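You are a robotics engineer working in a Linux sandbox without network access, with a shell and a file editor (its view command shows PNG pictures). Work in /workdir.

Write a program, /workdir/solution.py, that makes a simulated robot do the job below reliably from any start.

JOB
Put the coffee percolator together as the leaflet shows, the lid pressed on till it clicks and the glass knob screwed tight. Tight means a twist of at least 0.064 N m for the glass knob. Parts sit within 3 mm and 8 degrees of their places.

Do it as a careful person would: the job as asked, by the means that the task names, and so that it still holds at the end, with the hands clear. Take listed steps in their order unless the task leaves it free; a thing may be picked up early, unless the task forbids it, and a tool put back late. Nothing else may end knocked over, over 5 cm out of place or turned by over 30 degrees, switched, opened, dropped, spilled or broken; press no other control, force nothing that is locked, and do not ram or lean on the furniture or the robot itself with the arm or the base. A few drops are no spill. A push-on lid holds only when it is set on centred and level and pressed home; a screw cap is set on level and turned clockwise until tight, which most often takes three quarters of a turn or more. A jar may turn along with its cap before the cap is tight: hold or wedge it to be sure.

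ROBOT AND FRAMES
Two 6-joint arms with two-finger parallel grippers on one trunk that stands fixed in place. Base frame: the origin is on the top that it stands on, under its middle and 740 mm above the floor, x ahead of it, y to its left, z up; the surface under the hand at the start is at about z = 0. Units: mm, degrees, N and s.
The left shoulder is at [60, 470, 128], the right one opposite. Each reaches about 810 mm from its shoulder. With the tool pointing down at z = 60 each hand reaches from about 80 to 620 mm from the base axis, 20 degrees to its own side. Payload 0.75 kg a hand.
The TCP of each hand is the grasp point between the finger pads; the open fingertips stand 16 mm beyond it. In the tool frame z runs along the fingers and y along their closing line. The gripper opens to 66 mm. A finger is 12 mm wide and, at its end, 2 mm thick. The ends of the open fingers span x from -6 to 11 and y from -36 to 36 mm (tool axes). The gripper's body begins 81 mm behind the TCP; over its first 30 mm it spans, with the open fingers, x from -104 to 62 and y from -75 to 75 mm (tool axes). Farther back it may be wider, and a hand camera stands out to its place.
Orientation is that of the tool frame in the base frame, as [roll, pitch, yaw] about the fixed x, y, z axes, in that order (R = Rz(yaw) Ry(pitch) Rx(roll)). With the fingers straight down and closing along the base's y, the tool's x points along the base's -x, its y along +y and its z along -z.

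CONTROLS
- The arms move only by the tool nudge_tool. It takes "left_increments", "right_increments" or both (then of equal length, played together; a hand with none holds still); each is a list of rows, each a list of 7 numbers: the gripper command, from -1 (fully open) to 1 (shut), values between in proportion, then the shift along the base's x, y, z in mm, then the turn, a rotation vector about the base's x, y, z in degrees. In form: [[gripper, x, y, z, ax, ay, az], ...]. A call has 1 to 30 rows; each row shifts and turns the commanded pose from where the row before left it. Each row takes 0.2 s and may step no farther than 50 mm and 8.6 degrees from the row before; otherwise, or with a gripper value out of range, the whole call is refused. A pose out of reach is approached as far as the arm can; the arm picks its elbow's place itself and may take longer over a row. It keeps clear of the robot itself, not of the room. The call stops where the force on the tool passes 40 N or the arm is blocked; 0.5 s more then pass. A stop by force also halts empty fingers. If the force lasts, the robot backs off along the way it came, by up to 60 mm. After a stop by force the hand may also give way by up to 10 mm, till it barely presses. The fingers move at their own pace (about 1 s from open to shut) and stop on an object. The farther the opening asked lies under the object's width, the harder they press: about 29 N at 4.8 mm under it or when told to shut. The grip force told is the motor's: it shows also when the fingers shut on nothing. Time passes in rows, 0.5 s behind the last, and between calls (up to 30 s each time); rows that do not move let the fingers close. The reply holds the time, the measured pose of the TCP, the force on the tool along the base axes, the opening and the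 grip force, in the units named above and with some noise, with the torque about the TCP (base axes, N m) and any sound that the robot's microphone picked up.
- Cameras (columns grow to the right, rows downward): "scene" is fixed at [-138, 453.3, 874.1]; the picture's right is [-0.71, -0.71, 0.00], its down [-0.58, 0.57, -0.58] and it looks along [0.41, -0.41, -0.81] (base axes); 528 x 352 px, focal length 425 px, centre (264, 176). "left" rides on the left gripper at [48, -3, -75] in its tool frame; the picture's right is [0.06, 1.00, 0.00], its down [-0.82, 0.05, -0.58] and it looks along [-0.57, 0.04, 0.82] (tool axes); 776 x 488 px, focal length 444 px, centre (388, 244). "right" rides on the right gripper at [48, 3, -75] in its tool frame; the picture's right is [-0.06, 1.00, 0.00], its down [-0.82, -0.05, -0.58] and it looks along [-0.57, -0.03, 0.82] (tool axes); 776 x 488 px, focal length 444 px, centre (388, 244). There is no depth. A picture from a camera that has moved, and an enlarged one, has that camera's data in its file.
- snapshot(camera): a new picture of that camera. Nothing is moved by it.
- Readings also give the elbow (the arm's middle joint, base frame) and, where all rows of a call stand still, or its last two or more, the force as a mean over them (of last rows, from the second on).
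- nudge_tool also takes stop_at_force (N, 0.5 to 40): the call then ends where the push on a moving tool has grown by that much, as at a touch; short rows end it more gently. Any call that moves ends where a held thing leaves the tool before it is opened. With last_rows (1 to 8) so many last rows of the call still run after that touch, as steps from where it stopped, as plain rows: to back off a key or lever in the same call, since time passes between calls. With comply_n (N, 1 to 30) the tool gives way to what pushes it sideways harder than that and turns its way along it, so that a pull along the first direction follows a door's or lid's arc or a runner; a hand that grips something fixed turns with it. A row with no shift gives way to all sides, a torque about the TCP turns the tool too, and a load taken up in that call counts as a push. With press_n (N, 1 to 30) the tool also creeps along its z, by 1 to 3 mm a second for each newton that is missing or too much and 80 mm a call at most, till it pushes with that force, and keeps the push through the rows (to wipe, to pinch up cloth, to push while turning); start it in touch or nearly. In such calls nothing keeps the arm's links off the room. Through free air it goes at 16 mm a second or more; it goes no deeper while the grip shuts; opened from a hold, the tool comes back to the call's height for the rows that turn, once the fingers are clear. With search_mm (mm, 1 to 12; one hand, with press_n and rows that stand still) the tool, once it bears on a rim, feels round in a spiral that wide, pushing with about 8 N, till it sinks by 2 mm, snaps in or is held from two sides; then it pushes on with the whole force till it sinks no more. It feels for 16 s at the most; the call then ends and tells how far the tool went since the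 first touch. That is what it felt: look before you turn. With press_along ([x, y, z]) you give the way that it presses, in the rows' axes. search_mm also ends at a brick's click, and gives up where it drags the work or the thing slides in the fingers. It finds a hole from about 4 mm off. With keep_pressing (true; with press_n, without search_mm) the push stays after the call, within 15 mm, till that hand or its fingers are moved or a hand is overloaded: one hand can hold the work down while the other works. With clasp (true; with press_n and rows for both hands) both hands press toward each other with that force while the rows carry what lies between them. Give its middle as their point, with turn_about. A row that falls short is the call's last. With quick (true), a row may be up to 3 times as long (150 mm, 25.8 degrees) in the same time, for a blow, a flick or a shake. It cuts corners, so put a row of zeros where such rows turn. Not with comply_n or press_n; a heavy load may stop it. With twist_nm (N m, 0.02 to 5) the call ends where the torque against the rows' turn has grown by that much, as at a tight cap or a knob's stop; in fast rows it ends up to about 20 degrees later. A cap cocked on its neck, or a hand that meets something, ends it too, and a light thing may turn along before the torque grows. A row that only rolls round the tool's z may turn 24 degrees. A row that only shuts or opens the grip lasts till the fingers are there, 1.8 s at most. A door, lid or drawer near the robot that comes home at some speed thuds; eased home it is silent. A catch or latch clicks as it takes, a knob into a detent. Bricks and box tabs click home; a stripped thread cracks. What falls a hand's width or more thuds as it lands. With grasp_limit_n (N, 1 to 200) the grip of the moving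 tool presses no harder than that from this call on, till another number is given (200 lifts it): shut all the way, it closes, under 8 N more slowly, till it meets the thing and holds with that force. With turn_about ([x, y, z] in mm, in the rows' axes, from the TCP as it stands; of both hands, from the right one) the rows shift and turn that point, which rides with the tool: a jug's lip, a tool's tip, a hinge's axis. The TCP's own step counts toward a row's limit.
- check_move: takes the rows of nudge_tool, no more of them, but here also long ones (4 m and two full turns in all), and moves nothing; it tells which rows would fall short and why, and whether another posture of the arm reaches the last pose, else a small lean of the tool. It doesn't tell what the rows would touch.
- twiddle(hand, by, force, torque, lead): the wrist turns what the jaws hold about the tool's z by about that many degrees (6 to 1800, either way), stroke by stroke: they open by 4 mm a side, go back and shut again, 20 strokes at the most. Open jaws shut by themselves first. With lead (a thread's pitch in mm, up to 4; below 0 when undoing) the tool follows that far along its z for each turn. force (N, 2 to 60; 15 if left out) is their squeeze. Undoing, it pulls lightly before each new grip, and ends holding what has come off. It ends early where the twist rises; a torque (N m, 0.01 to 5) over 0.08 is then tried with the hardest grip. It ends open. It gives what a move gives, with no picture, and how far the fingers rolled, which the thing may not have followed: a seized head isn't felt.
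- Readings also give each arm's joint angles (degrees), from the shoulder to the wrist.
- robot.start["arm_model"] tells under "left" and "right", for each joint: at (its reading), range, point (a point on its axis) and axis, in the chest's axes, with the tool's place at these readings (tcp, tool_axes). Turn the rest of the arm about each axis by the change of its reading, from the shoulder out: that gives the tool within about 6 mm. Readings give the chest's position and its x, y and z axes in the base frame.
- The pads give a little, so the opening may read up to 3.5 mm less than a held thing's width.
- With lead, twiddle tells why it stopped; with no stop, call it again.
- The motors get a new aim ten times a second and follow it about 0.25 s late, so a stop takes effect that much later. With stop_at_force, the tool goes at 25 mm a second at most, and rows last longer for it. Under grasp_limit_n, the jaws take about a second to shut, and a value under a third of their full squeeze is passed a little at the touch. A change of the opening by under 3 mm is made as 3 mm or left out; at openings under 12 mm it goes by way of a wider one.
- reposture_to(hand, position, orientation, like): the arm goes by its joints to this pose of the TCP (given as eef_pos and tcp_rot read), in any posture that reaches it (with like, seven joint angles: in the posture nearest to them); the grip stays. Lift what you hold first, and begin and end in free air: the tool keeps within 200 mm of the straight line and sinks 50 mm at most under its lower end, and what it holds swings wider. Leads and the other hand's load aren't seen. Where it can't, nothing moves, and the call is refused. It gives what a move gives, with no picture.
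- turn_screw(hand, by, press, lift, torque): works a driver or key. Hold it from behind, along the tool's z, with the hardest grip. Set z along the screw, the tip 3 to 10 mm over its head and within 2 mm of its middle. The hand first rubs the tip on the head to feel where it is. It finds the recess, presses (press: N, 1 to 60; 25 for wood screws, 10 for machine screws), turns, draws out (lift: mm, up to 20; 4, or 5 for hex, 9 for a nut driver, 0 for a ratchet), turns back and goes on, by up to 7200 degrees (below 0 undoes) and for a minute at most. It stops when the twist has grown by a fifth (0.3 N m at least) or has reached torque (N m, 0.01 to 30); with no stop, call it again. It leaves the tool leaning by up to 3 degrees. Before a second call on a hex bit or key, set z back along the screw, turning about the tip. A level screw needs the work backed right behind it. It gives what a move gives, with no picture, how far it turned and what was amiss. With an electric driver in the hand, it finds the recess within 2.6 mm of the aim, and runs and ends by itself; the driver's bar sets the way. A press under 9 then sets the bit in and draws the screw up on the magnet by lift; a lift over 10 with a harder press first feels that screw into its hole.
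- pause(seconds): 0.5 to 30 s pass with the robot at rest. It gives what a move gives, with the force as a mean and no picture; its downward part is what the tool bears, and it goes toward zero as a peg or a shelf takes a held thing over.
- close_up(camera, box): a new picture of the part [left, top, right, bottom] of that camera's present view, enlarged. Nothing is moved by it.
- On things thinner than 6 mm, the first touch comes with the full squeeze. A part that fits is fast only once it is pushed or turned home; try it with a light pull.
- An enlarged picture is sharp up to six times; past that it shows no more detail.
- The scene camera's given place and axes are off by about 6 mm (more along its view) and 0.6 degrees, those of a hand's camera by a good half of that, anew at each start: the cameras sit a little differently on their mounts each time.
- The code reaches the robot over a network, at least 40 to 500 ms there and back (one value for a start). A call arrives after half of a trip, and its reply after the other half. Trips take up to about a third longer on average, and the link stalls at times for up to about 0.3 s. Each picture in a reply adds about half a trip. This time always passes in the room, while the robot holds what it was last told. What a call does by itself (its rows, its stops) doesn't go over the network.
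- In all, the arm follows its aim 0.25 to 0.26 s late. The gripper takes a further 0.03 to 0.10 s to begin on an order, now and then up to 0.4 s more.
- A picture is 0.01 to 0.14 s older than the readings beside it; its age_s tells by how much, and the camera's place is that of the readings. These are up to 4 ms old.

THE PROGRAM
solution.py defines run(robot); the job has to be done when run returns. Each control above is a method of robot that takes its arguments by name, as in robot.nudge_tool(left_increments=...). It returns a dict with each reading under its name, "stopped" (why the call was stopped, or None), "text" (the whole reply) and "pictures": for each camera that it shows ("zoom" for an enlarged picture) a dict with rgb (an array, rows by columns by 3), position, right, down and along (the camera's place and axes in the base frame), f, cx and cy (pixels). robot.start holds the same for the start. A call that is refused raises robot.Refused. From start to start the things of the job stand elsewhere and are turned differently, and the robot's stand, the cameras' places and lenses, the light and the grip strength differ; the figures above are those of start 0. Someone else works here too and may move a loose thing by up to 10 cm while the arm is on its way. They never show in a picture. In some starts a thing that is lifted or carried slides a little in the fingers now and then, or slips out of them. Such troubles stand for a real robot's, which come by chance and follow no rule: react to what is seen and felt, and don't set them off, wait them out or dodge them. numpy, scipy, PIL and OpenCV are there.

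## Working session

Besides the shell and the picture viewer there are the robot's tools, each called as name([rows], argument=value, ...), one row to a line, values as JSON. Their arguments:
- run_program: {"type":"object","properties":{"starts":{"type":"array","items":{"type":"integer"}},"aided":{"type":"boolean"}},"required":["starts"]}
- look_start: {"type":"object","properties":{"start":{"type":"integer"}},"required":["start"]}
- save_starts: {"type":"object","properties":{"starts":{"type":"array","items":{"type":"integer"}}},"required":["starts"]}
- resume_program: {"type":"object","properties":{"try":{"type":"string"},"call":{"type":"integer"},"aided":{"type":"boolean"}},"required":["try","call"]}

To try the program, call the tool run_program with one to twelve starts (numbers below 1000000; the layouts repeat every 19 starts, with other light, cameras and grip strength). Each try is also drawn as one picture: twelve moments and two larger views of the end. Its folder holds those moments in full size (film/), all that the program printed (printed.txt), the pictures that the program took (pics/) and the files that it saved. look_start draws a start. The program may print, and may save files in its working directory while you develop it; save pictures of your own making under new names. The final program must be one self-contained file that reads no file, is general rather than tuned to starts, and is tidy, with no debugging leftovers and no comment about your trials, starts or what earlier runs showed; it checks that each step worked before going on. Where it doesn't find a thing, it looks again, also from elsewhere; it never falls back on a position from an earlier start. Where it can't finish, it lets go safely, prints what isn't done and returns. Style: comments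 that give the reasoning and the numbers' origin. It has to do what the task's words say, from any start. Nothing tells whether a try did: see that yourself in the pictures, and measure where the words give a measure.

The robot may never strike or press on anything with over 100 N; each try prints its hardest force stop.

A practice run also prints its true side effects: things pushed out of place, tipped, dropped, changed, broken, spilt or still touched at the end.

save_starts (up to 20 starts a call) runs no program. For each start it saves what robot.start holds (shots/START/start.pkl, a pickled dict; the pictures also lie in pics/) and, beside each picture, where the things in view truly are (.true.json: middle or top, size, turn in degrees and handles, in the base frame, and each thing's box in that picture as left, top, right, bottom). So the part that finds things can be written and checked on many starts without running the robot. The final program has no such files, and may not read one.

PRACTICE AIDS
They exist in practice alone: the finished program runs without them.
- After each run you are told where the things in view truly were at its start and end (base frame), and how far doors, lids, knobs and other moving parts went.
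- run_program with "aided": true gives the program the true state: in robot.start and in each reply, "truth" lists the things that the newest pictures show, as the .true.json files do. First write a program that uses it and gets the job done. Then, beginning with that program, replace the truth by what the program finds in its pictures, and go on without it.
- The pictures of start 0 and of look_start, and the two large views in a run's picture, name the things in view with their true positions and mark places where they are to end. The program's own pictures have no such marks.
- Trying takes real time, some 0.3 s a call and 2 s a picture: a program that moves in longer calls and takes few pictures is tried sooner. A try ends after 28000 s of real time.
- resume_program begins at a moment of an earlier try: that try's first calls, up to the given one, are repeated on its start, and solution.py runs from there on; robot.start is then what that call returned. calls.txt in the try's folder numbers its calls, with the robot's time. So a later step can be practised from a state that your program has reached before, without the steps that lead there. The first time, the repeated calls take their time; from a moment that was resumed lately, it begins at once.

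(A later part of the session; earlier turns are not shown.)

View /workdir/w/a.png

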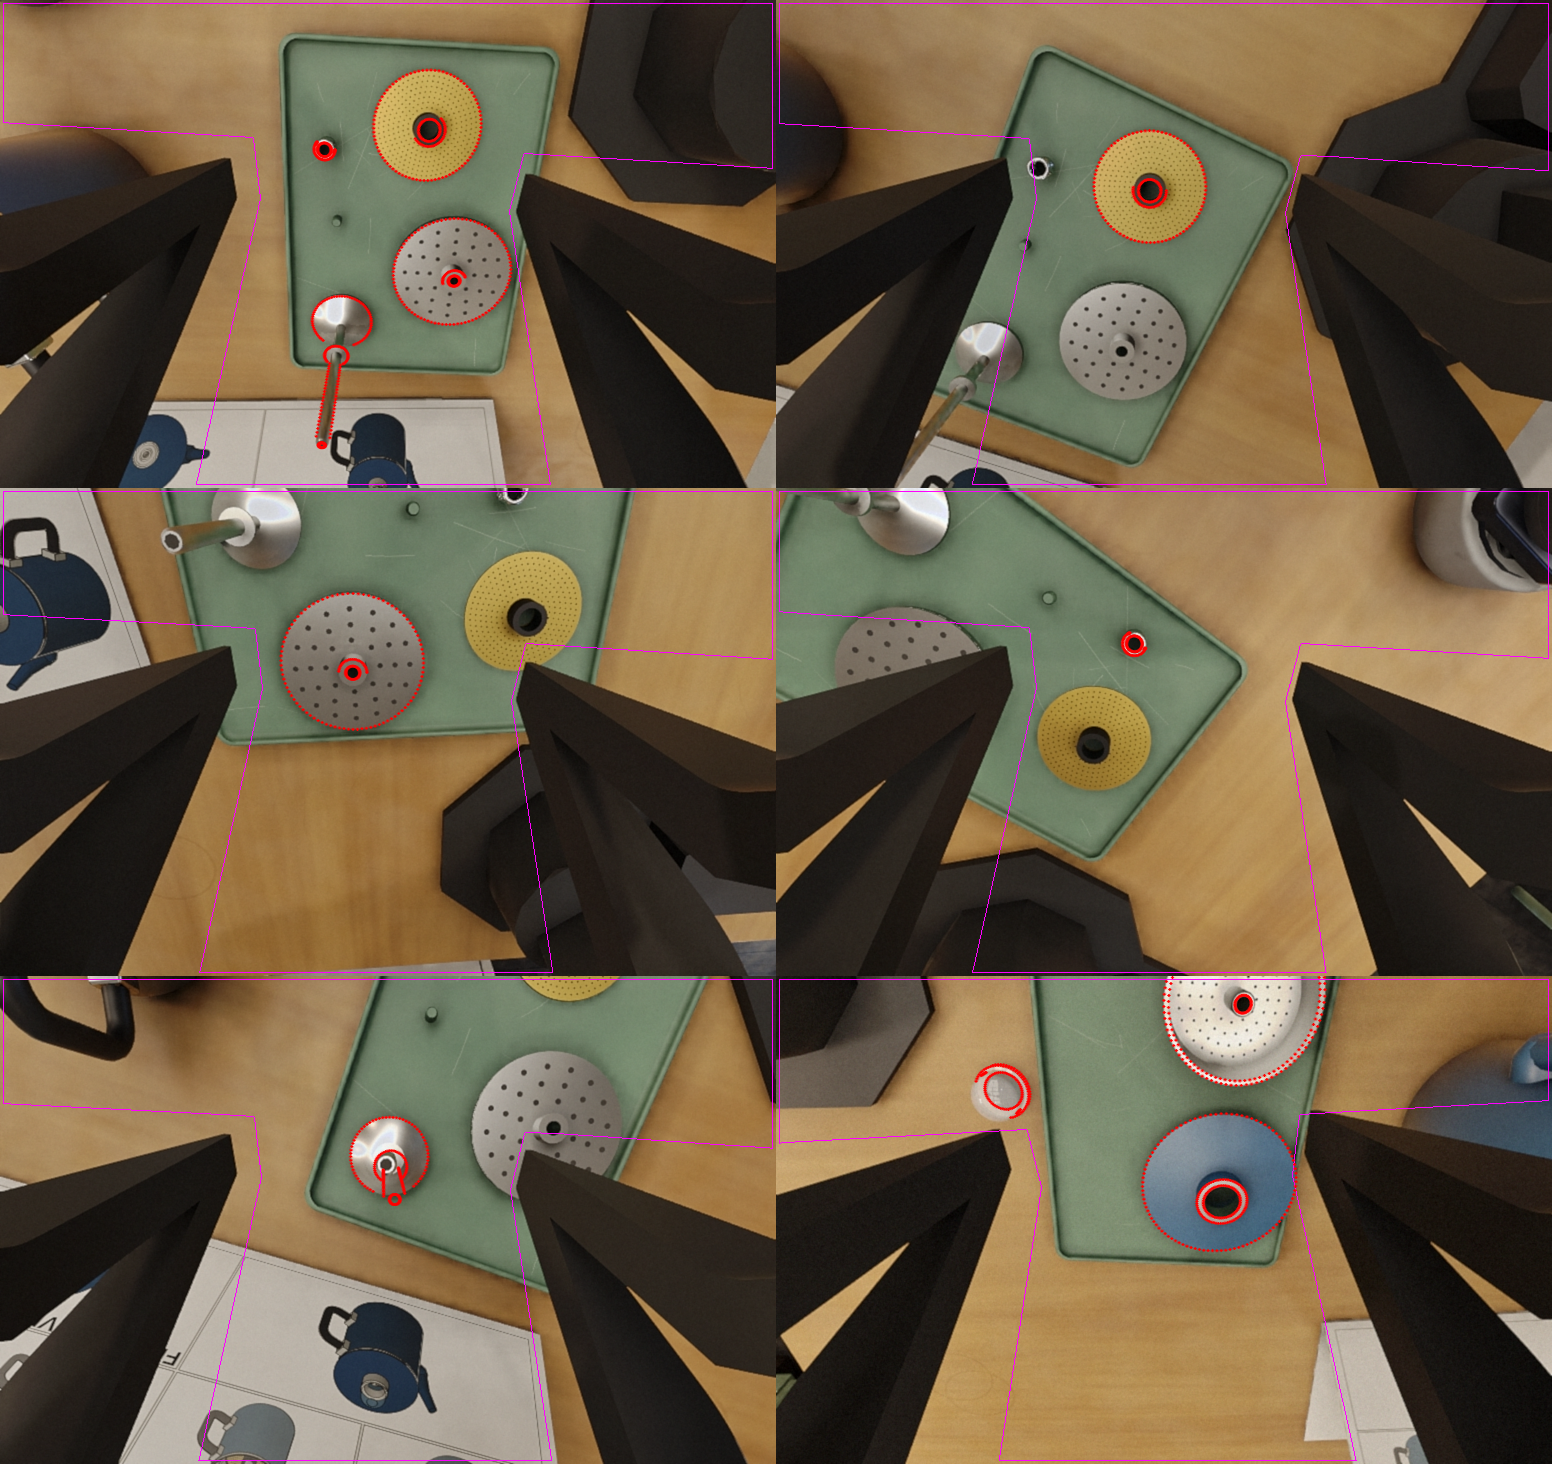

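```bash
cd /workdir; ls -la . src w runs; cat src/a_head.py; cat src/b_vision.py
```

```text
.:
total 44
drwxr-xr-x  8 agent agent 4096 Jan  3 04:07 .
drwxr-xr-x 22 root  root  4096 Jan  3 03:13 ..
drwxr-xr-x  2 agent agent 4096 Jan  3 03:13 pics
drwxr-xr-x 15 agent agent 4096 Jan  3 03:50 runs
drwxr-xr-x 22 agent agent 4096 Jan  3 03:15 shots
-rw-r--r--  1 agent agent 8272 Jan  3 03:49 solution.py
drwxr-xr-x  2 agent agent 4096 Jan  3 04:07 src
drwxr-xr-x  3 agent agent 4096 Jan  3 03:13 start0
drwxr-xr-x  2 agent agent 4096 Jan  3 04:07 w

runs:
total 60
drwxr-xr-x 15 agent agent 4096 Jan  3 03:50 .
drwxr-xr-x  8 agent agent 4096 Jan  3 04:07 ..
drwxr-xr-x  4 agent agent 4096 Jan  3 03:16 002_start0
drwxr-xr-x  4 agent agent 4096 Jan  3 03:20 003_start0
drwxr-xr-x  4 agent agent 4096 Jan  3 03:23 004_start0
drwxr-xr-x  4 agent agent 4096 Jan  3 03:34 005_start13
drwxr-xr-x  4 agent agent 4096 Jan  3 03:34 005_start2
drwxr-xr-x  4 agent agent 4096 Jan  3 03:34 005_start3
drwxr-xr-x  4 agent agent 4096 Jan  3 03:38 006_start13
drwxr-xr-x  4 agent agent 4096 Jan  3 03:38 006_start16
drwxr-xr-x  4 agent agent 4096 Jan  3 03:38 006_start3
drwxr-xr-x  4 agent agent 4096 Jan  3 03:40 006_start8
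drwxr-xr-x  4 agent agent 4096 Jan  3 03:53 007_start13
drwxr-xr-x  4 agent agent 4096 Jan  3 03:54 007_start3
drwxr-xr-x  4 agent agent 4096 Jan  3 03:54 007_start8

src:
total 24
drwxr-xr-x 2 agent agent  4096 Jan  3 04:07 .
drwxr-xr-x 8 agent agent  4096 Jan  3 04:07 ..
-rw-r--r-- 1 agent agent  1050 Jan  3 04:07 a_head.py
-rw-r--r-- 1 agent agent 11936 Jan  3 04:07 b_vision.py

w:
total 17280
drwxr-xr-x 2 agent agent    4096 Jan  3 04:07 .
drwxr-xr-x 8 agent agent    4096 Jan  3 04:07 ..
-rw-r--r-- 1 agent agent 3078412 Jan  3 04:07 a.png
-rw-r--r-- 1 agent agent    2672 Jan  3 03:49 arm0.py
-rw-r--r-- 1 agent agent 1645287 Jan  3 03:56 b.png
-rw-r--r-- 1 agent agent    1982 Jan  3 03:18 base.py
-rw-r--r-- 1 agent agent   71765 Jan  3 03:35 cal.pkl
-rw-r--r-- 1 agent agent     583 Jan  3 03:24 e1.py
-rw-r--r-- 1 agent agent     809 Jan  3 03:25 e2.py
-rw-r--r-- 1 agent agent    1071 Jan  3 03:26 e3.py
-rw-r--r-- 1 agent agent    1634 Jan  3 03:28 e4.py
-rw-r--r-- 1 agent agent     894 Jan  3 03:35 e5.py
-rw-r--r-- 1 agent agent     755 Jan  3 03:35 e6.py
-rw-r--r-- 1 agent agent    1657 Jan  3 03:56 e7.py
-rw-r--r-- 1 agent agent    2321 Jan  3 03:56 e8.py
-rw-r--r-- 1 agent agent    1062 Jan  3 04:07 e9.py
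-rw-r--r-- 1 agent agent    3672 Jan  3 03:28 fit0.py
-rw-r--r-- 1 agent agent    2972 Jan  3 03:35 fit1.py
-rw-r--r-- 1 agent agent     952 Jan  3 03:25 kin.py
-rw-r--r-- 1 agent agent    1264 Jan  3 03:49 kin2.py
-rw-r--r-- 1 agent agent    1069 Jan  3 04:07 lib.py
-rw-r--r-- 1 agent agent 2900555 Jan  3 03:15 m0.png
-rw-r--r-- 1 agent agent 2858482 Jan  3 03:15 m1.png
-rw-r--r-- 1 agent agent   89124 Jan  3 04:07 obs.pkl
-rw-r--r-- 1 agent agent    1345 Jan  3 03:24 plot.py
-rw-r--r-- 1 agent agent 2787510 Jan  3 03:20 s0.png
-rw-r--r-- 1 agent agent 2574810 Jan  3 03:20 s1.png
-rw-r--r-- 1 agent agent 1580528 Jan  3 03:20 s2.png
-rw-r--r-- 1 agent agent   13602 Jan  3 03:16 truth.txt
from collections import namedtuple

import cv2
import numpy as np
from scipy.ndimage import gaussian_filter1d, maximum_filter
from scipy.optimize import least_squares
from scipy.spatial.transform import Rotation

UP = np.array([0.0, 0.0, 1.0])


def unit(v):
    return np.asarray(v, float) / np.linalg.norm(v)


def turn(vector):
    """Rotation matrix of a rotation vector in degrees."""
    return Rotation.from_rotvec(np.radians(vector)).as_matrix()


def turn_of(matrix):
    """Rotation vector in degrees of a rotation matrix."""
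    return np.degrees(Rotation.from_matrix(matrix).as_rotvec())


def swing(a, b):
    """Shortest rotation vector in degrees that takes the unit vector a to b."""
    normal = np.cross(a, b)
    size = np.linalg.norm(normal)
    return normal / max(size, 1e-9) * np.degrees(np.arctan2(size, a @ b))


def angle(a, b):
    return np.linalg.norm(swing(a, b))


def flat(v):
    """Length of a vector's level part."""
    return np.hypot(v[0], v[1])


def bearing(v):
    return np.degrees(np.arctan2(v[1], v[0]))


# ---------------------------------------------------------------------------
# The parts.  All are turned shapes, so each is a list of circles and cylinder
# outlines about its axis: radii and heights over its foot in mm, measured in
# enlarged pictures.  "shade" weighs the change of red, green and blue going
# outward across the edge where its sign is known; "arc" is the stretch that
# shows, in degrees to either side of the direction of the camera.
# ---------------------------------------------------------------------------

Edge = namedtuple("Edge", "r z shade arc top", defaults=(None, (0, 180), None))
BLUE, YELLOW, LIGHT = np.array([[-1, 0, 1], [0.9, 0.2, -0.5], [0.58, 0.58, 0.58]])
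NEAR, FAR = (0, 85), (95, 180)

SHAPES = {
    "pot": [Edge(55, 135, -BLUE), Edge(52.85, 135, BLUE)],
    "stem": [Edge(25, 3, arc=(0, 150)), Edge(8.8, 50, arc=(0, 140)), Edge(4, 60, top=128),
             Edge(1.9, 134, LIGHT)],
    "spring": [Edge(7.5, 14.8, arc=(80, 180)), Edge(5, 14.8), Edge(7.3, 2, top=14)],
    "basket": [Edge(44, 42), Edge(41.4, 42), Edge(4.5, 41, LIGHT)],
    "filter": [Edge(38.5, 2, -YELLOW), Edge(11, 16, arc=(80, 180)), Edge(7.45, 16, LIGHT)],
    "spreader": [Edge(47, 7), Edge(4.5, 19, LIGHT), Edge(9, 19, arc=(0, 90))],
    "lid": [Edge(58, 10, -BLUE), Edge(18, 31.6), Edge(13.3, 31.6, LIGHT)],
    "knob": [Edge(18, 10, arc=(0, 120)), Edge(18, 6, arc=(0, 70)), Edge(12.7, 6, LIGHT),
             Edge(16, 12, top=23)],
}

Sighting = namedtuple("Sighting", "foot axis match seen")


class Picture:
    """A picture with its camera's place, and a mask of what the fingers leave free."""

    def __init__(self, raw, position, axes):
        self.rgb = raw["rgb"].astype(np.float32)
        self.position, self.axes = position, axes
        self.f, self.centre = raw["f"], np.array([raw["cx"], raw["cy"]])
        self.free = np.zeros(self.rgb.shape[:2], np.uint8)
        self.free[3:-3, 3:-3] = 1

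    def project(self, points):
        local = (points - self.position) @ self.axes
        return self.centre + self.f * local[..., :2] / np.maximum(local[..., 2:], 1.0)

    def scale(self, point):
        """Pixels to the millimetre at that point."""
        return self.f / max((point - self.position) @ self.axes[:, 2], 1.0)

    def hide(self, corners):
        hull = cv2.convexHull(self.project(corners).astype(np.int32))
        cv2.fillConvexPoly(self.free, hull, 0)

    def shows(self, pixels):
        return sample(self.free, pixels[None], cv2.INTER_NEAREST, cv2.BORDER_CONSTANT)[0] > 0


def sample(image, pixels, way=cv2.INTER_LINEAR, border=cv2.BORDER_REPLICATE):
    # A pixel's middle lies half a pixel past its index.
    return cv2.remap(image, (pixels - 0.5).astype(np.float32), None, way, borderMode=border)


def across(axis, toward):
    """Two unit vectors square to the axis, the first as near to "toward" as may be."""
    second = unit(np.cross(axis, toward + 1e-6))
    return np.cross(second, axis), second


def outline(edges, foot, axis, eye):
    """Points along the edges as seen from the eye: place, tangent, outward way, edge number."""
    u, v = across(axis, eye - foot)
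    found = []
    for number, edge in enumerate(edges):
        if edge.top is None:
            # Large circles get more points, since they tell more.
            count = int((12 + 5 * np.sqrt(edge.r)) * (edge.arc[1] - edge.arc[0]) / 180)
            half = np.radians(np.linspace(*edge.arc, 2 * count + 1)[1::2])
            height = np.full(count, float(edge.z))
        else:
            count = int(3 * np.sqrt(edge.top - edge.z))
            half = np.full(count, np.arccos(min(edge.r / max((eye - foot) @ u, 1e-6), 1)))
            height = np.linspace(edge.z, edge.top, count)
        around, height = np.r_[half, -half][:, None], np.r_[height, height][:, None]
        outward = np.cos(around) * u + np.sin(around) * v
        tangent = np.cross(axis, outward) if edge.top is None else np.tile(axis, (2 * count, 1))
        found.append((foot + edge.r * outward + height * axis, tangent, outward,
                      np.full(2 * count, number)))
    return [np.concatenate(column) for column in zip(*found)]


def edges_across(picture, pixels, normals, shades, reach):
    """The three strongest edges within reach (px) along each normal: offsets and weights."""
    steps = np.arange(-reach - 4, reach + 4.1, 0.5)
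    along = normals[:, ::-1] * [1, -1]
    colour = sum(sample(picture.rgb, (pixels + side * along)[:, None] + steps[:, None] * normals[:, None])
                 for side in (-1, 0, 1)) / 3
    slope = 2 * gaussian_filter1d(colour, 1.6, axis=1, order=1)[:, 6:-6]
    signed = shades.any(axis=1)[:, None]
    strength = np.where(signed, np.einsum("ijk,ik->ij", slope, shades), np.linalg.norm(slope, axis=2))
    before, here, after = strength[:, :-2], strength[:, 1:-1], strength[:, 2:]
    # Grain gives slopes of up to 2 grey levels a pixel; from 12 on an edge is beyond doubt.
    peaks = np.where((here > before) & (here >= after) & (here > 2.5), here, 0)
    offsets = steps[7:-7] + 0.25 * (before - after) / np.minimum(before - 2 * here + after, -1e-6)
    best = np.argsort(-peaks, axis=1)[:, :3]
    peaks, offsets = np.take_along_axis(peaks, best, 1), np.take_along_axis(offsets, best, 1)
    return np.where(peaks > 0, offsets, 1e3), np.sqrt(np.minimum(peaks / 12, 1))


def agree(jacobian, offsets, weights, stiffness, rest, slack, guess):
    """The step that puts most points on an edge; the stiffness draws it toward "rest".

    Rims have two edges close together and much is hidden, so with "guess" random
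    handfuls of edges are tried first and the one that suits most others is kept."""
    size = jacobian.shape[1]
    step = np.zeros(size)
    if guess:
        chance = weights.ravel() ** 2 + 1e-9
        picks = np.random.default_rng(0).choice(chance.size, (1500, size), p=chance / chance.sum())
        rows, wanted = jacobian[picks // 3], offsets.ravel()[picks][..., None]
        steps = np.linalg.solve(rows.transpose(0, 2, 1) @ rows + stiffness,
                                ((rows * wanted).sum(1) + stiffness @ rest)[..., None])[..., 0]
        steps[0] = 0
        miss = ((steps @ jacobian.T)[..., None] - offsets).astype(np.float32) / (1.5 * slack)
        fit = (weights.astype(np.float32) * np.maximum(0, 1 - miss * miss)).max(2).sum(1)
        step = steps[np.argmax(fit - 2 * (((steps - rest) @ stiffness) * (steps - rest)).sum(1))]
    every = np.arange(len(offsets))
    for width in slack * np.array([3, 2.2, 1.8, 1.5, 1.5, 1.5]):
        nearest = np.abs(offsets - (jacobian @ step)[:, None]).argmin(1)
        miss = offsets[every, nearest] - jacobian @ step
        weight = weights[every, nearest] * np.maximum(0, 1 - (miss / width) ** 2) ** 2
        step = np.linalg.solve(jacobian.T @ (jacobian * weight[:, None]) + stiffness,
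                               jacobian.T @ (weight * offsets[every, nearest]) + stiffness @ rest)
    return step, weights[every, nearest] * (np.abs(miss) < slack)


def pixel_frame(picture, points, tangents, outward):
    """Pixels, outward normals in the picture, and the pixels moved along them per mm of shift."""
    pixels = picture.project(points)
    moved = np.stack([(picture.project(points + 0.01 * e) - pixels) * 100 for e in np.eye(3)], 2)
    normals = np.einsum("ijk,ik->ij", moved, tangents)[:, ::-1] * [1, -1]
    normals /= np.linalg.norm(normals, axis=1)[:, None] + 1e-9
    normals *= np.where(np.einsum("ij,ijk,ik->i", normals, moved, outward) < 0, -1, 1)[:, None]
    return pixels, normals, np.einsum("ij,ijk->ik", normals, moved)


def fit(picture, edges, foot, axis, reach=3.0, lean=5.0, rise=30.0):
    """Lay a shape on the picture's edges, from a guess that is right to "reach" mm.

    "lean" (degrees) and "rise" (mm) say how far its axis and height are in doubt."""
    first_foot, first_axis = foot, axis
    shades = np.array([np.zeros(3) if e.shade is None else e.shade for e in edges])
    scale = picture.scale(foot + edges[0].z * axis)
    # The circles are really polygons, up to 0.12 mm off round.
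    slack = max(1.0, 0.12 * scale)
    for span, guess in ((max(reach * scale, 4), True), (max(reach * scale / 2, 4), True),
                        (3 * slack, False), (2 * slack, False)):
        points, tangents, outward, number = outline(edges, foot, axis, picture.position)
        pixels, normals, shift = pixel_frame(picture, points, tangents, outward)
        shown = picture.shows(pixels)
        if shown.sum() < 12:
            return Sighting(foot, axis, 0.0, 0.0)
        pivot = foot + edges[0].z * axis
        tilts = np.array(across(axis, np.array([0.3, 0.9, 0.1])))
        jacobian = np.c_[shift, np.radians(np.cross(points - pivot, shift) @ tilts.T)][shown]
        offsets, weights = edges_across(picture, pixels[shown], normals[shown], shades[number[shown]], span)
        stiffness = np.diag((slack / np.array([30, 30, rise, lean, lean])) ** 2)
        rest = np.r_[first_foot + edges[0].z * first_axis - pivot, tilts @ swing(axis, first_axis)]
        step, hits = agree(jacobian, offsets, weights, stiffness, rest, slack, guess)
        axis = turn(step[3:] @ tilts) @ axis
        foot = pivot + step[:3] - edges[0].z * axis
    return Sighting(foot, axis, hits.mean(), shown.mean())


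def candidates(picture, edges, foot, axis, half, heights, count):
    """Likely places of a shape within "half" mm of the foot, best first.

    The picture is drawn flat into the plane of each circle, where the circle is
    round, and every place is scored by how well the edges there run round it."""
    circles = [e for e in edges if e.top is None and e.r >= 0.3 * edges[0].r]
    scale = picture.scale(foot)
    grain = max(edges[0].r / 30, half / 200, 0.7 / scale)
    smooth = cv2.GaussianBlur(picture.rgb, (0, 0), max(0.5, 0.5 * grain * scale))
    u, v = across(axis, picture.position - foot)
    cells = int((half + edges[0].r) / grain) + 3
    x, y = np.meshgrid(*[np.arange(-cells, cells + 1) * grain] * 2)
    plane = foot + x[..., None] * u + y[..., None] * v
    scores = np.zeros((len(heights),) + x.shape, np.float32)
    for edge in circles:
        size = int(edge.r / grain) + 3
        i, j = np.meshgrid(*[np.arange(-size, size + 1)] * 2)
        around = np.arctan2(j, i)
        band = np.exp(-0.5 * (np.hypot(i, j) - edge.r / grain) ** 2)
        band *= (np.degrees(np.abs(around)) >= edge.arc[0]) & (np.degrees(np.abs(around)) <= edge.arc[1])
        band *= np.sqrt(edge.r) / band.sum()
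        for score, height in zip(scores, heights):
            pixels = picture.project(plane + (height + edge.z) * axis)
            drawn = sample(smooth, pixels)
            free = sample(picture.free, pixels, cv2.INTER_NEAREST, cv2.BORDER_CONSTANT)
            gx, gy = cv2.Sobel(drawn, -1, 1, 0) / 8, cv2.Sobel(drawn, -1, 0, 1) / 8
            xx, yy, xy = (np.einsum("ijk,ijk->ij", a, b) for a, b in ((gx, gx), (gy, gy), (gx, gy)))
            # Each edge counts alike once its slope is over 5 grey levels a cell.
            norm = free / (xx + yy + 25)
            score += cv2.filter2D((xx - yy) * norm, -1, band * np.cos(2 * around))
            score += cv2.filter2D(2 * xy * norm, -1, band * np.sin(2 * around))
    best = np.where(np.maximum(np.abs(x), np.abs(y)) <= half, scores.max(0), 0)
    rows, columns = np.nonzero((best == maximum_filter(best, int(0.5 * edges[0].r / grain) | 1)) & (best > 0))
    order = np.argsort(-best[rows, columns])[:count]
    return [plane[i, j] + heights[scores[:, i, j].argmax()] * axis for i, j in zip(rows[order], columns[order])]


def finger_corners(opening, side, margin):
    """Corners, in the tool frame, of a wedge round one finger (side is +1 or -1)."""
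    return np.array([[1 + x * (5 + margin + 0.42 * back), side * (opening / 2 + y), 15.5 - back + margin]
                     for back in (0, 58) for x in (-1, 1) for y in (-margin, 2 + margin + 0.5 * back)])
```

```bash
cd /workdir; cat w/kin2.py; cat w/arm0.py; cat w/lib.py; cat w/base.py; cat w/e9.py; cat solution.py | tail -80
```

```text
TOOL0=np.array([[0,0,1.],[0,1,0],[-1,0,0]])
AX=np.eye(3)[[2,1,1,0,1,0]]
class Kin:
    def __init__(s,start,side):
        m=start['arm_model'][side]; pt=np.array(m['point'])
        s.sh=pt[1]+np.round(start['chest position']); up=pt[3]-pt[1]
        s.U=np.linalg.norm(up); s.Fo=np.linalg.norm(pt[5]-pt[3]); s.H=np.linalg.norm(m['tcp']-pt[5])
        s.crank=90-m['at'][1]-np.degrees(np.arcsin(up[2]/s.U)); c=np.radians(s.crank)
        s.links=np.array([[0,0,0],[s.U*np.sin(c),0,s.U*np.cos(c)],[0,0,0],[s.Fo,0,0],[0,0,0],[s.H,0,0]])
    def fk(s,q):
        R=np.eye(3); p=s.sh; A=[];P=[]
        for ax,an,l in zip(AX,q-np.array([0,0,90,0,0,0]),s.links):
            A.append(R@ax); P.append(p); R=R@rv(ax*an); p=p+R@l
        return p,R@TOOL0,(np.array(A),np.array(P))
    def ik(s,p,R,q=None):
        w=p-s.H*R[:,2]-s.sh; r=np.hypot(*w[:2]); d=np.linalg.norm(w)
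        lift=np.arctan2(w[2],r)+np.arccos(np.clip((s.U**2+d*d-s.Fo**2)/(2*s.U*d),-1,1))
        fore=np.degrees(np.arctan2(w[2]-s.U*np.sin(lift),r-s.U*np.cos(lift))); base=np.degrees(np.arctan2(w[1],w[0]))
        a=Rot.from_matrix((rv([0,0,base])@rv([0,-fore,0])).T@R@TOOL0.T).as_euler('XYX',degrees=True)
        q1=90-s.crank-np.degrees(lift)
        return np.array([base,q1,90-q1-fore,*a])
class Arm2:
    K6=[0,1,3,4,5,6]
    def __init__(s,robot,side):
        s.robot=robot; s.side=side; s.K=Kin(robot.start,side); s.grip=-1
        s.sh=np.array([60,470 if side=='left' else -470,0.])
        s.read(robot.start); s.aim=s.q.copy()
        s.b=np.zeros(6); s.d=np.array([.45,.7,.5,.15,.12,.4]); s.P=np.array([np.diag([1,(.5*d)**2]) for d in s.d]); s.log=[]
    def read(s,r):
        k=s.side+'_'; s.r=r
        s.p=np.array(r[k+'eef_pos']); s.R=Rot.from_euler('xyz',r[k+'tcp_rot'],degrees=True).as_matrix()
        s.q=s.K.ik(s.p,s.R); s.w=r[k+'gripper_width']; s.F=np.array(r[k+'wrist_force'])
    def follow(s,qs,still=0,**kw):
        for i in range(0,len(qs),28):
            q0=s.q.copy(); prev=s.q; lead=np.clip(s.aim-s.q+s.b,-s.d,s.d); p,R,_=s.K.fk(s.aim); rows=[]
            for q in qs[i:i+28]:
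                lead=np.clip(lead+30*(q-prev),-s.d,s.d); last=q-prev; prev=q; s.aim=q-s.b+lead
                p2,R2,_=s.K.fk(s.aim); rows.append([s.grip,*(p2-p),*vr(R2@R.T)]); p,R=p2,R2
            r=s.robot.nudge_tool(**{s.side+'_increments':[[float(v) for v in x] for x in rows]+[[s.grip,0,0,0,0,0,0]]*still},**kw); s.read(r)
            if r['stopped']: print('STOP',r['stopped']); s.aim=s.q.copy(); return r
            mv=s.q-q0
            for j in range(6):
                s.P[j]+=np.diag([(.01*abs(mv).max())**2+.02**2,(.002*abs(mv).max())**2])
                u=lead[j]/s.d[j]; e=s.q[j]-s.aim[j]-(s.b[j]-u*s.d[j])
                if abs(u)>.99 and (mv[j]*u>.12 or e*u<0):
                    H=np.array([1,-u]); G=s.P[j]@H/(H@s.P[j]@H+.1**2); s.b[j]+=G[0]*e; s.d[j]=max(.03,s.d[j]+G[1]*e); s.P[j]-=np.outer(G,H@s.P[j])
        return r
    def post(s,p,turn,tilt):
        d=p-s.sh; return s.K.ik(p,toolR(np.degrees(np.arctan2(d[1],d[0]))+turn,tilt))
    def ok(s,q): return -52<q[1]<65 and 35<q[2]<170 and abs(q[3])<80 and 12<q[4]<122 and abs(q[5])<172
    def travel(s,q,mm=30,deg=6):
        p,R,_=s.K.fk(q); F=[s.K.fk(s.q+(q-s.q)*t) for t in np.linspace(0,1,11)]; n=int(15*max(max(np.linalg.norm(a[0]-b[0])/mm,np.linalg.norm(vr(a[1]@b[1].T))/deg) for a,b in zip(F,F[1:])))+1
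        t=np.arange(1,n+1)/n; t=t*t*(3-2*t); return s.follow([s.q+(q-s.q)*x for x in t])
    def line(s,p,R=None,mm=15,deg=4,**kw):
        R=s.R if R is None else R; w=vr(R@s.R.T); n=int(max(np.linalg.norm(p-s.p)/mm,np.linalg.norm(w)/deg))+1; q=s.q; qs=[]
        for t in np.arange(1,n+1)/n: q=s.K.ik(s.p+(p-s.p)*t,rv(w*t)@s.R,q); qs.append(q)
        return s.follow(qs,**kw)
    def snap(s): return s.robot.snapshot(camera=s.side)['pictures'][s.side]
    def zoom(s,box): return s.robot.close_up(camera=s.side,box=[float(b) for b in box])['pictures']['zoom']
import pickle,glob,sys,time
sys.path.insert(0,'/workdir/w')
for f in sorted(glob.glob('/workdir/src/[a-y]_*.py')): exec(compile(open(f).read(),f,'exec'))
from plot import *
np.set_printoptions(precision=2,suppress=True,linewidth=170)
NAMES={'percolator pot':'pot','pump stem':'stem','coil spring':'spring','coffee basket':'basket','mesh filter':'filter','water spreader':'spreader','percolator lid':'lid','glass knob':'knob'}
def draw(pic,items,mask=True):
    d=pic.rgb.astype('u1').copy()
    if mask:
        cs,_=cv2.findContours(pic.free,cv2.RETR_LIST,cv2.CHAIN_APPROX_SIMPLE); cv2.drawContours(d,cs,-1,(255,0,255),1)
    for edges,s in items:
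        for p in pic.project(outline(edges,s.foot,s.axis,pic.position)[0]):
            if abs(p).max()<5000: cv2.circle(d,(int((p[0]-.5)*16),int((p[1]-.5)*16)),14,(255,0,0),-1,cv2.LINE_AA,4)
    return d[...,::-1].copy()
def rawpic(raw,p,R,w):
    pic=Picture(raw,np.array(raw['position']),np.array([raw['right'],raw['down'],raw['along']]).T)
    for s in (-1,1): pic.hide(p+finger_corners(w,s,2.5)@R.T)
    return pic
import numpy as np, pickle, cv2
from scipy.spatial.transform import Rotation as Rot
np.set_printoptions(precision=2,suppress=True,linewidth=160)
def rv(v): return Rot.from_rotvec(np.radians(v)).as_matrix()
def vr(R): return np.degrees(Rot.from_matrix(R).as_rotvec())
def unit(v): v=np.asarray(v,float); return v/np.linalg.norm(v)
def toolR(az,tilt):
    "camera looks toward azimuth az; tool leans by tilt toward az"
    return rv([0,0,az])@rv([0,-tilt,0])@np.diag([-1.,1,-1])
class Arm:
    def __init__(s,robot,side):
        s.robot=robot; s.side=side; s.grip=-1; s.read(robot.start)
        s.cp=s.p.copy(); s.cR=s.R.copy()
    def read(s,r):
        s.r=r; k=s.side+'_'
        s.p=np.array(r[k+'eef_pos']); s.R=Rot.from_euler('xyz',r[k+'tcp_rot'],degrees=True).as_matrix()
        s.F=np.array(r[k+'wrist_force']); s.T=np.array(r[k+'torque']); s.w=r[k+'gripper_width']; s.q=np.array(r[k+'joint angles'])
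    def rows(s,rows,**kw):
        for i in range(0,len(rows),30):
            r=s.robot.nudge_tool(**{s.side+'_increments':[[float(x) for x in row] for row in rows[i:i+30]]},**kw); s.read(r)
            if r['stopped']: print('STOP',r['stopped']); break
        return r
    def step(s,d,a=(0,0,0),mm=25,deg=6,still=0,**kw):
        d=np.array(d,float); a=np.array(a,float)
        n=int(max(1,np.ceil(np.linalg.norm(d)/mm),np.ceil(np.linalg.norm(a)/deg)))
        s.cp=s.cp+d; s.cR=rv(a)@s.cR
        return s.rows([[s.grip,*(d/n),*(a/n)]]*n+[[s.grip,0,0,0,0,0,0]]*still,**kw)
    def go(s,p,R,it=1,**kw):
        for i in range(it):
            s.step(np.array(p)-s.p,vr(R@s.R.T),**kw)
    def snap(s):
        r=s.robot.snapshot(camera=s.side); return r['pictures'][s.side]
    def zoom(s,box):
        return s.robot.close_up(camera=s.side,box=[float(b) for b in box])['pictures']['zoom']
def proj(pic,P):
    d=np.asarray(P,float)-pic['position']; z=d@pic['along']
    return np.stack([pic['cx']+pic['f']*(d@pic['right'])/z,pic['cy']+pic['f']*(d@pic['down'])/z],-1)
exec(open('w/lib.py').read())
OBS={}; ims=[]
for st in (3,8,13):
    tr,o=pickle.load(open(f'runs/007_start{st}/exp.pkl','rb')); OBS[st]=[]; res={}
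    for n,(side,tag,p,R,q,raw,w) in enumerate(o):
        pic=rawpic(raw,p,R,w); items=[]
        for nm,t in tr.items():
            if nm not in NAMES or (tag!='over' and tag!=nm): continue
            k=NAMES[nm]; E=SHAPES[k]; foot=np.array([*t['centre'][:2],t['foot_top_z'][0]])
            if pic.shows(pic.project(outline(E,foot,UP,pic.position)[0])).mean()<.5: continue
            ss=[fit(pic,E,c,UP,4) for c in candidates(pic,E,foot,UP,45,np.arange(-15,31,7.5),3)]
            s=max(ss,key=lambda s:s.match*min(s.seen,.6)); items.append((E,s))
            res.setdefault(k,[]).append('%.2f/%.0f'%(s.match,angle(s.axis,UP))); OBS[st].append((side,k,foot,p,R,q,raw['position'],s.foot,s.axis,s.match,s.seen,n))
        if st==3 and n in (0,12,16,20,23,27): ims.append(draw(pic,items))
    for k in res: print(st,k,' '.join(res[k]))
pickle.dump(OBS,open('w/obs.pkl','wb')); cv2.imwrite('w/a.png',grid(ims,2))
        lift=np.arctan2(w[2],r)+np.arccos(np.clip((s.U**2+d*d-s.Fo**2)/(2*s.U*d),-1,1))
        fore=np.degrees(np.arctan2(w[2]-s.U*np.sin(lift),r-s.U*np.cos(lift))); base=np.degrees(np.arctan2(w[1],w[0]))
        a=Rot.from_matrix((rv([0,0,base])@rv([0,-fore,0])).T@R@TOOL0.T).as_euler('XYX',degrees=True)
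        q1=90-s.crank-np.degrees(lift)
        return np.array([base,q1,90-q1-fore,*a])
class Arm2:
    K6=[0,1,3,4,5,6]
    def __init__(s,robot,side):
        s.robot=robot; s.side=side; s.K=Kin(robot.start,side); s.grip=-1
        s.sh=np.array([60,470 if side=='left' else -470,0.])
        s.read(robot.start); s.aim=s.q.copy()
        s.b=np.zeros(6); s.d=np.array([.45,.7,.5,.15,.12,.4]); s.P=np.array([np.diag([1,(.5*d)**2]) for d in s.d]); s.log=[]
    def read(s,r):
        k=s.side+'_'; s.r=r
        s.p=np.array(r[k+'eef_pos']); s.R=Rot.from_euler('xyz',r[k+'tcp_rot'],degrees=True).as_matrix()
        s.q=s.K.ik(s.p,s.R); s.w=r[k+'gripper_width']; s.F=np.array(r[k+'wrist_force'])
    def follow(s,qs,still=0,**kw):
        for i in range(0,len(qs),28):
            q0=s.q.copy(); prev=s.q; lead=np.clip(s.aim-s.q+s.b,-s.d,s.d); p,R,_=s.K.fk(s.aim); rows=[]
            for q in qs[i:i+28]:
                lead=np.clip(lead+30*(q-prev),-s.d,s.d); last=q-prev; prev=q; s.aim=q-s.b+lead
                p2,R2,_=s.K.fk(s.aim); rows.append([s.grip,*(p2-p),*vr(R2@R.T)]); p,R=p2,R2
            r=s.robot.nudge_tool(**{s.side+'_increments':[[float(v) for v in x] for x in rows]+[[s.grip,0,0,0,0,0,0]]*still},**kw); s.read(r)
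            if r['stopped']: print('STOP',r['stopped']); s.aim=s.q.copy(); return r
            mv=s.q-q0
            for j in range(6):
                s.P[j]+=np.diag([(.01*abs(mv).max())**2+.02**2,(.002*abs(mv).max())**2])
                u=lead[j]/s.d[j]; e=s.q[j]-s.aim[j]-(s.b[j]-u*s.d[j])
                if abs(u)>.99 and (mv[j]*u>.12 or e*u<0):
                    H=np.array([1,-u]); G=s.P[j]@H/(H@s.P[j]@H+.1**2); s.b[j]+=G[0]*e; s.d[j]=max(.03,s.d[j]+G[1]*e); s.P[j]-=np.outer(G,H@s.P[j])
        return r
    def post(s,p,turn,tilt):
        d=p-s.sh; return s.K.ik(p,toolR(np.degrees(np.arctan2(d[1],d[0]))+turn,tilt))
    def ok(s,q): return -52<q[1]<65 and 35<q[2]<170 and abs(q[3])<80 and 12<q[4]<122 and abs(q[5])<172
    def travel(s,q,mm=30,deg=6):
        p,R,_=s.K.fk(q); F=[s.K.fk(s.q+(q-s.q)*t) for t in np.linspace(0,1,11)]; n=int(15*max(max(np.linalg.norm(a[0]-b[0])/mm,np.linalg.norm(vr(a[1]@b[1].T))/deg) for a,b in zip(F,F[1:])))+1
        t=np.arange(1,n+1)/n; t=t*t*(3-2*t); return s.follow([s.q+(q-s.q)*x for x in t])
    def line(s,p,R=None,mm=15,deg=4,**kw):
        R=s.R if R is None else R; w=vr(R@s.R.T); n=int(max(np.linalg.norm(p-s.p)/mm,np.linalg.norm(w)/deg))+1; q=s.q; qs=[]
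        for t in np.arange(1,n+1)/n: q=s.K.ik(s.p+(p-s.p)*t,rv(w*t)@s.R,q); qs.append(q)
        return s.follow(qs,**kw)
    def snap(s): return s.robot.snapshot(camera=s.side)['pictures'][s.side]
    def zoom(s,box): return s.robot.close_up(camera=s.side,box=[float(b) for b in box])['pictures']['zoom']
def run(robot):
    arms={k:Arm2(robot,k) for k in ('left','right')}
    T={t['name']:t for t in robot.start['truth']}
    out=[]; rng=np.random.default_rng(1); tr={}
    for side,A in arms.items():
        sg=1 if side=='left' else -1
        A.travel(A.post(np.array([200,300*sg,250.]),0,0))
    for side,A in arms.items():
        sg=1 if side=='left' else -1
        def shot(tag):
            r=robot.snapshot(camera=side); tr.update({t['name']:t for t in r['truth']})
            out.append((side,tag,A.p.copy(),A.R.copy(),A.q.copy(),r['pictures'][side],A.w))
        for p,turn,tilt in (([115,235*sg,250],75*sg,-10),([230,235*sg,250],55*sg,-15),([180,120*sg,250],0,-5),([230,330*sg,250],-50*sg,-15)):
            q=A.post(np.array(p,float),turn,tilt); print(q); A.travel(q); shot('over')
        names=['percolator pot']+(['mesh filter','water spreader','coil spring','pump stem'] if side=='left' else ['coffee basket','percolator lid','glass knob'])
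        for nm in names:
            if nm not in tr: continue
            c=np.array(tr[nm]['centre']); c[2]=tr[nm]['foot_top_z'][1]; k=0
            for it in range(300):
                turn=rng.uniform(-165,165); tilt=rng.uniform(-30,30); d=c-A.sh; az=np.degrees(np.arctan2(d[1],d[0]))+turn
                R=toolR(az,tilt); ray=R@unit([-.42,0,.9]); cam=R@np.array([48,0,-75.])
                z=rng.uniform(190,230); dist=(z+cam[2]-c[2])/-ray[2]; p=c-ray*dist-cam
                d=p-A.sh; turn=az-np.degrees(np.arctan2(d[1],d[0]))
                q=A.post(p,turn,tilt)
                if not A.ok(q) or np.linalg.norm(A.K.fk(q)[0]-p)>1 or np.hypot(*d[:2])<200 or p[0]>c[0]+30 or p[0]<90 or (p[0]>300 and abs(az)<60): continue
                A.travel(A.K.ik(A.p*[1,1,0]+[0,0,235],A.R,A.q)) if A.ok(A.K.ik(A.p*[1,1,0]+[0,0,235],A.R,A.q)) and A.p[2]<215 else 0
                A.travel(q); shot(nm); k+=1
                if k==(7 if nm=='percolator pot' else 4): break
        # precision of small moves
        p0=np.array([220,20*sg,190.]); q=A.post(p0,0,20); A.travel(q); R=A.R.copy()
        for k in range(8):
            p=p0+rng.normal(size=3)*2-[0,0,k*2]; es=[]
            for it in range(3): A.line(p,R); es.append(A.p-p)
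            print(np.ravel(es))
        print(A.b,A.d)
        A.travel(A.post(np.array([200,300*sg,250.]),0,0))
    pickle.dump((tr,out),open('exp.pkl','wb'))
```

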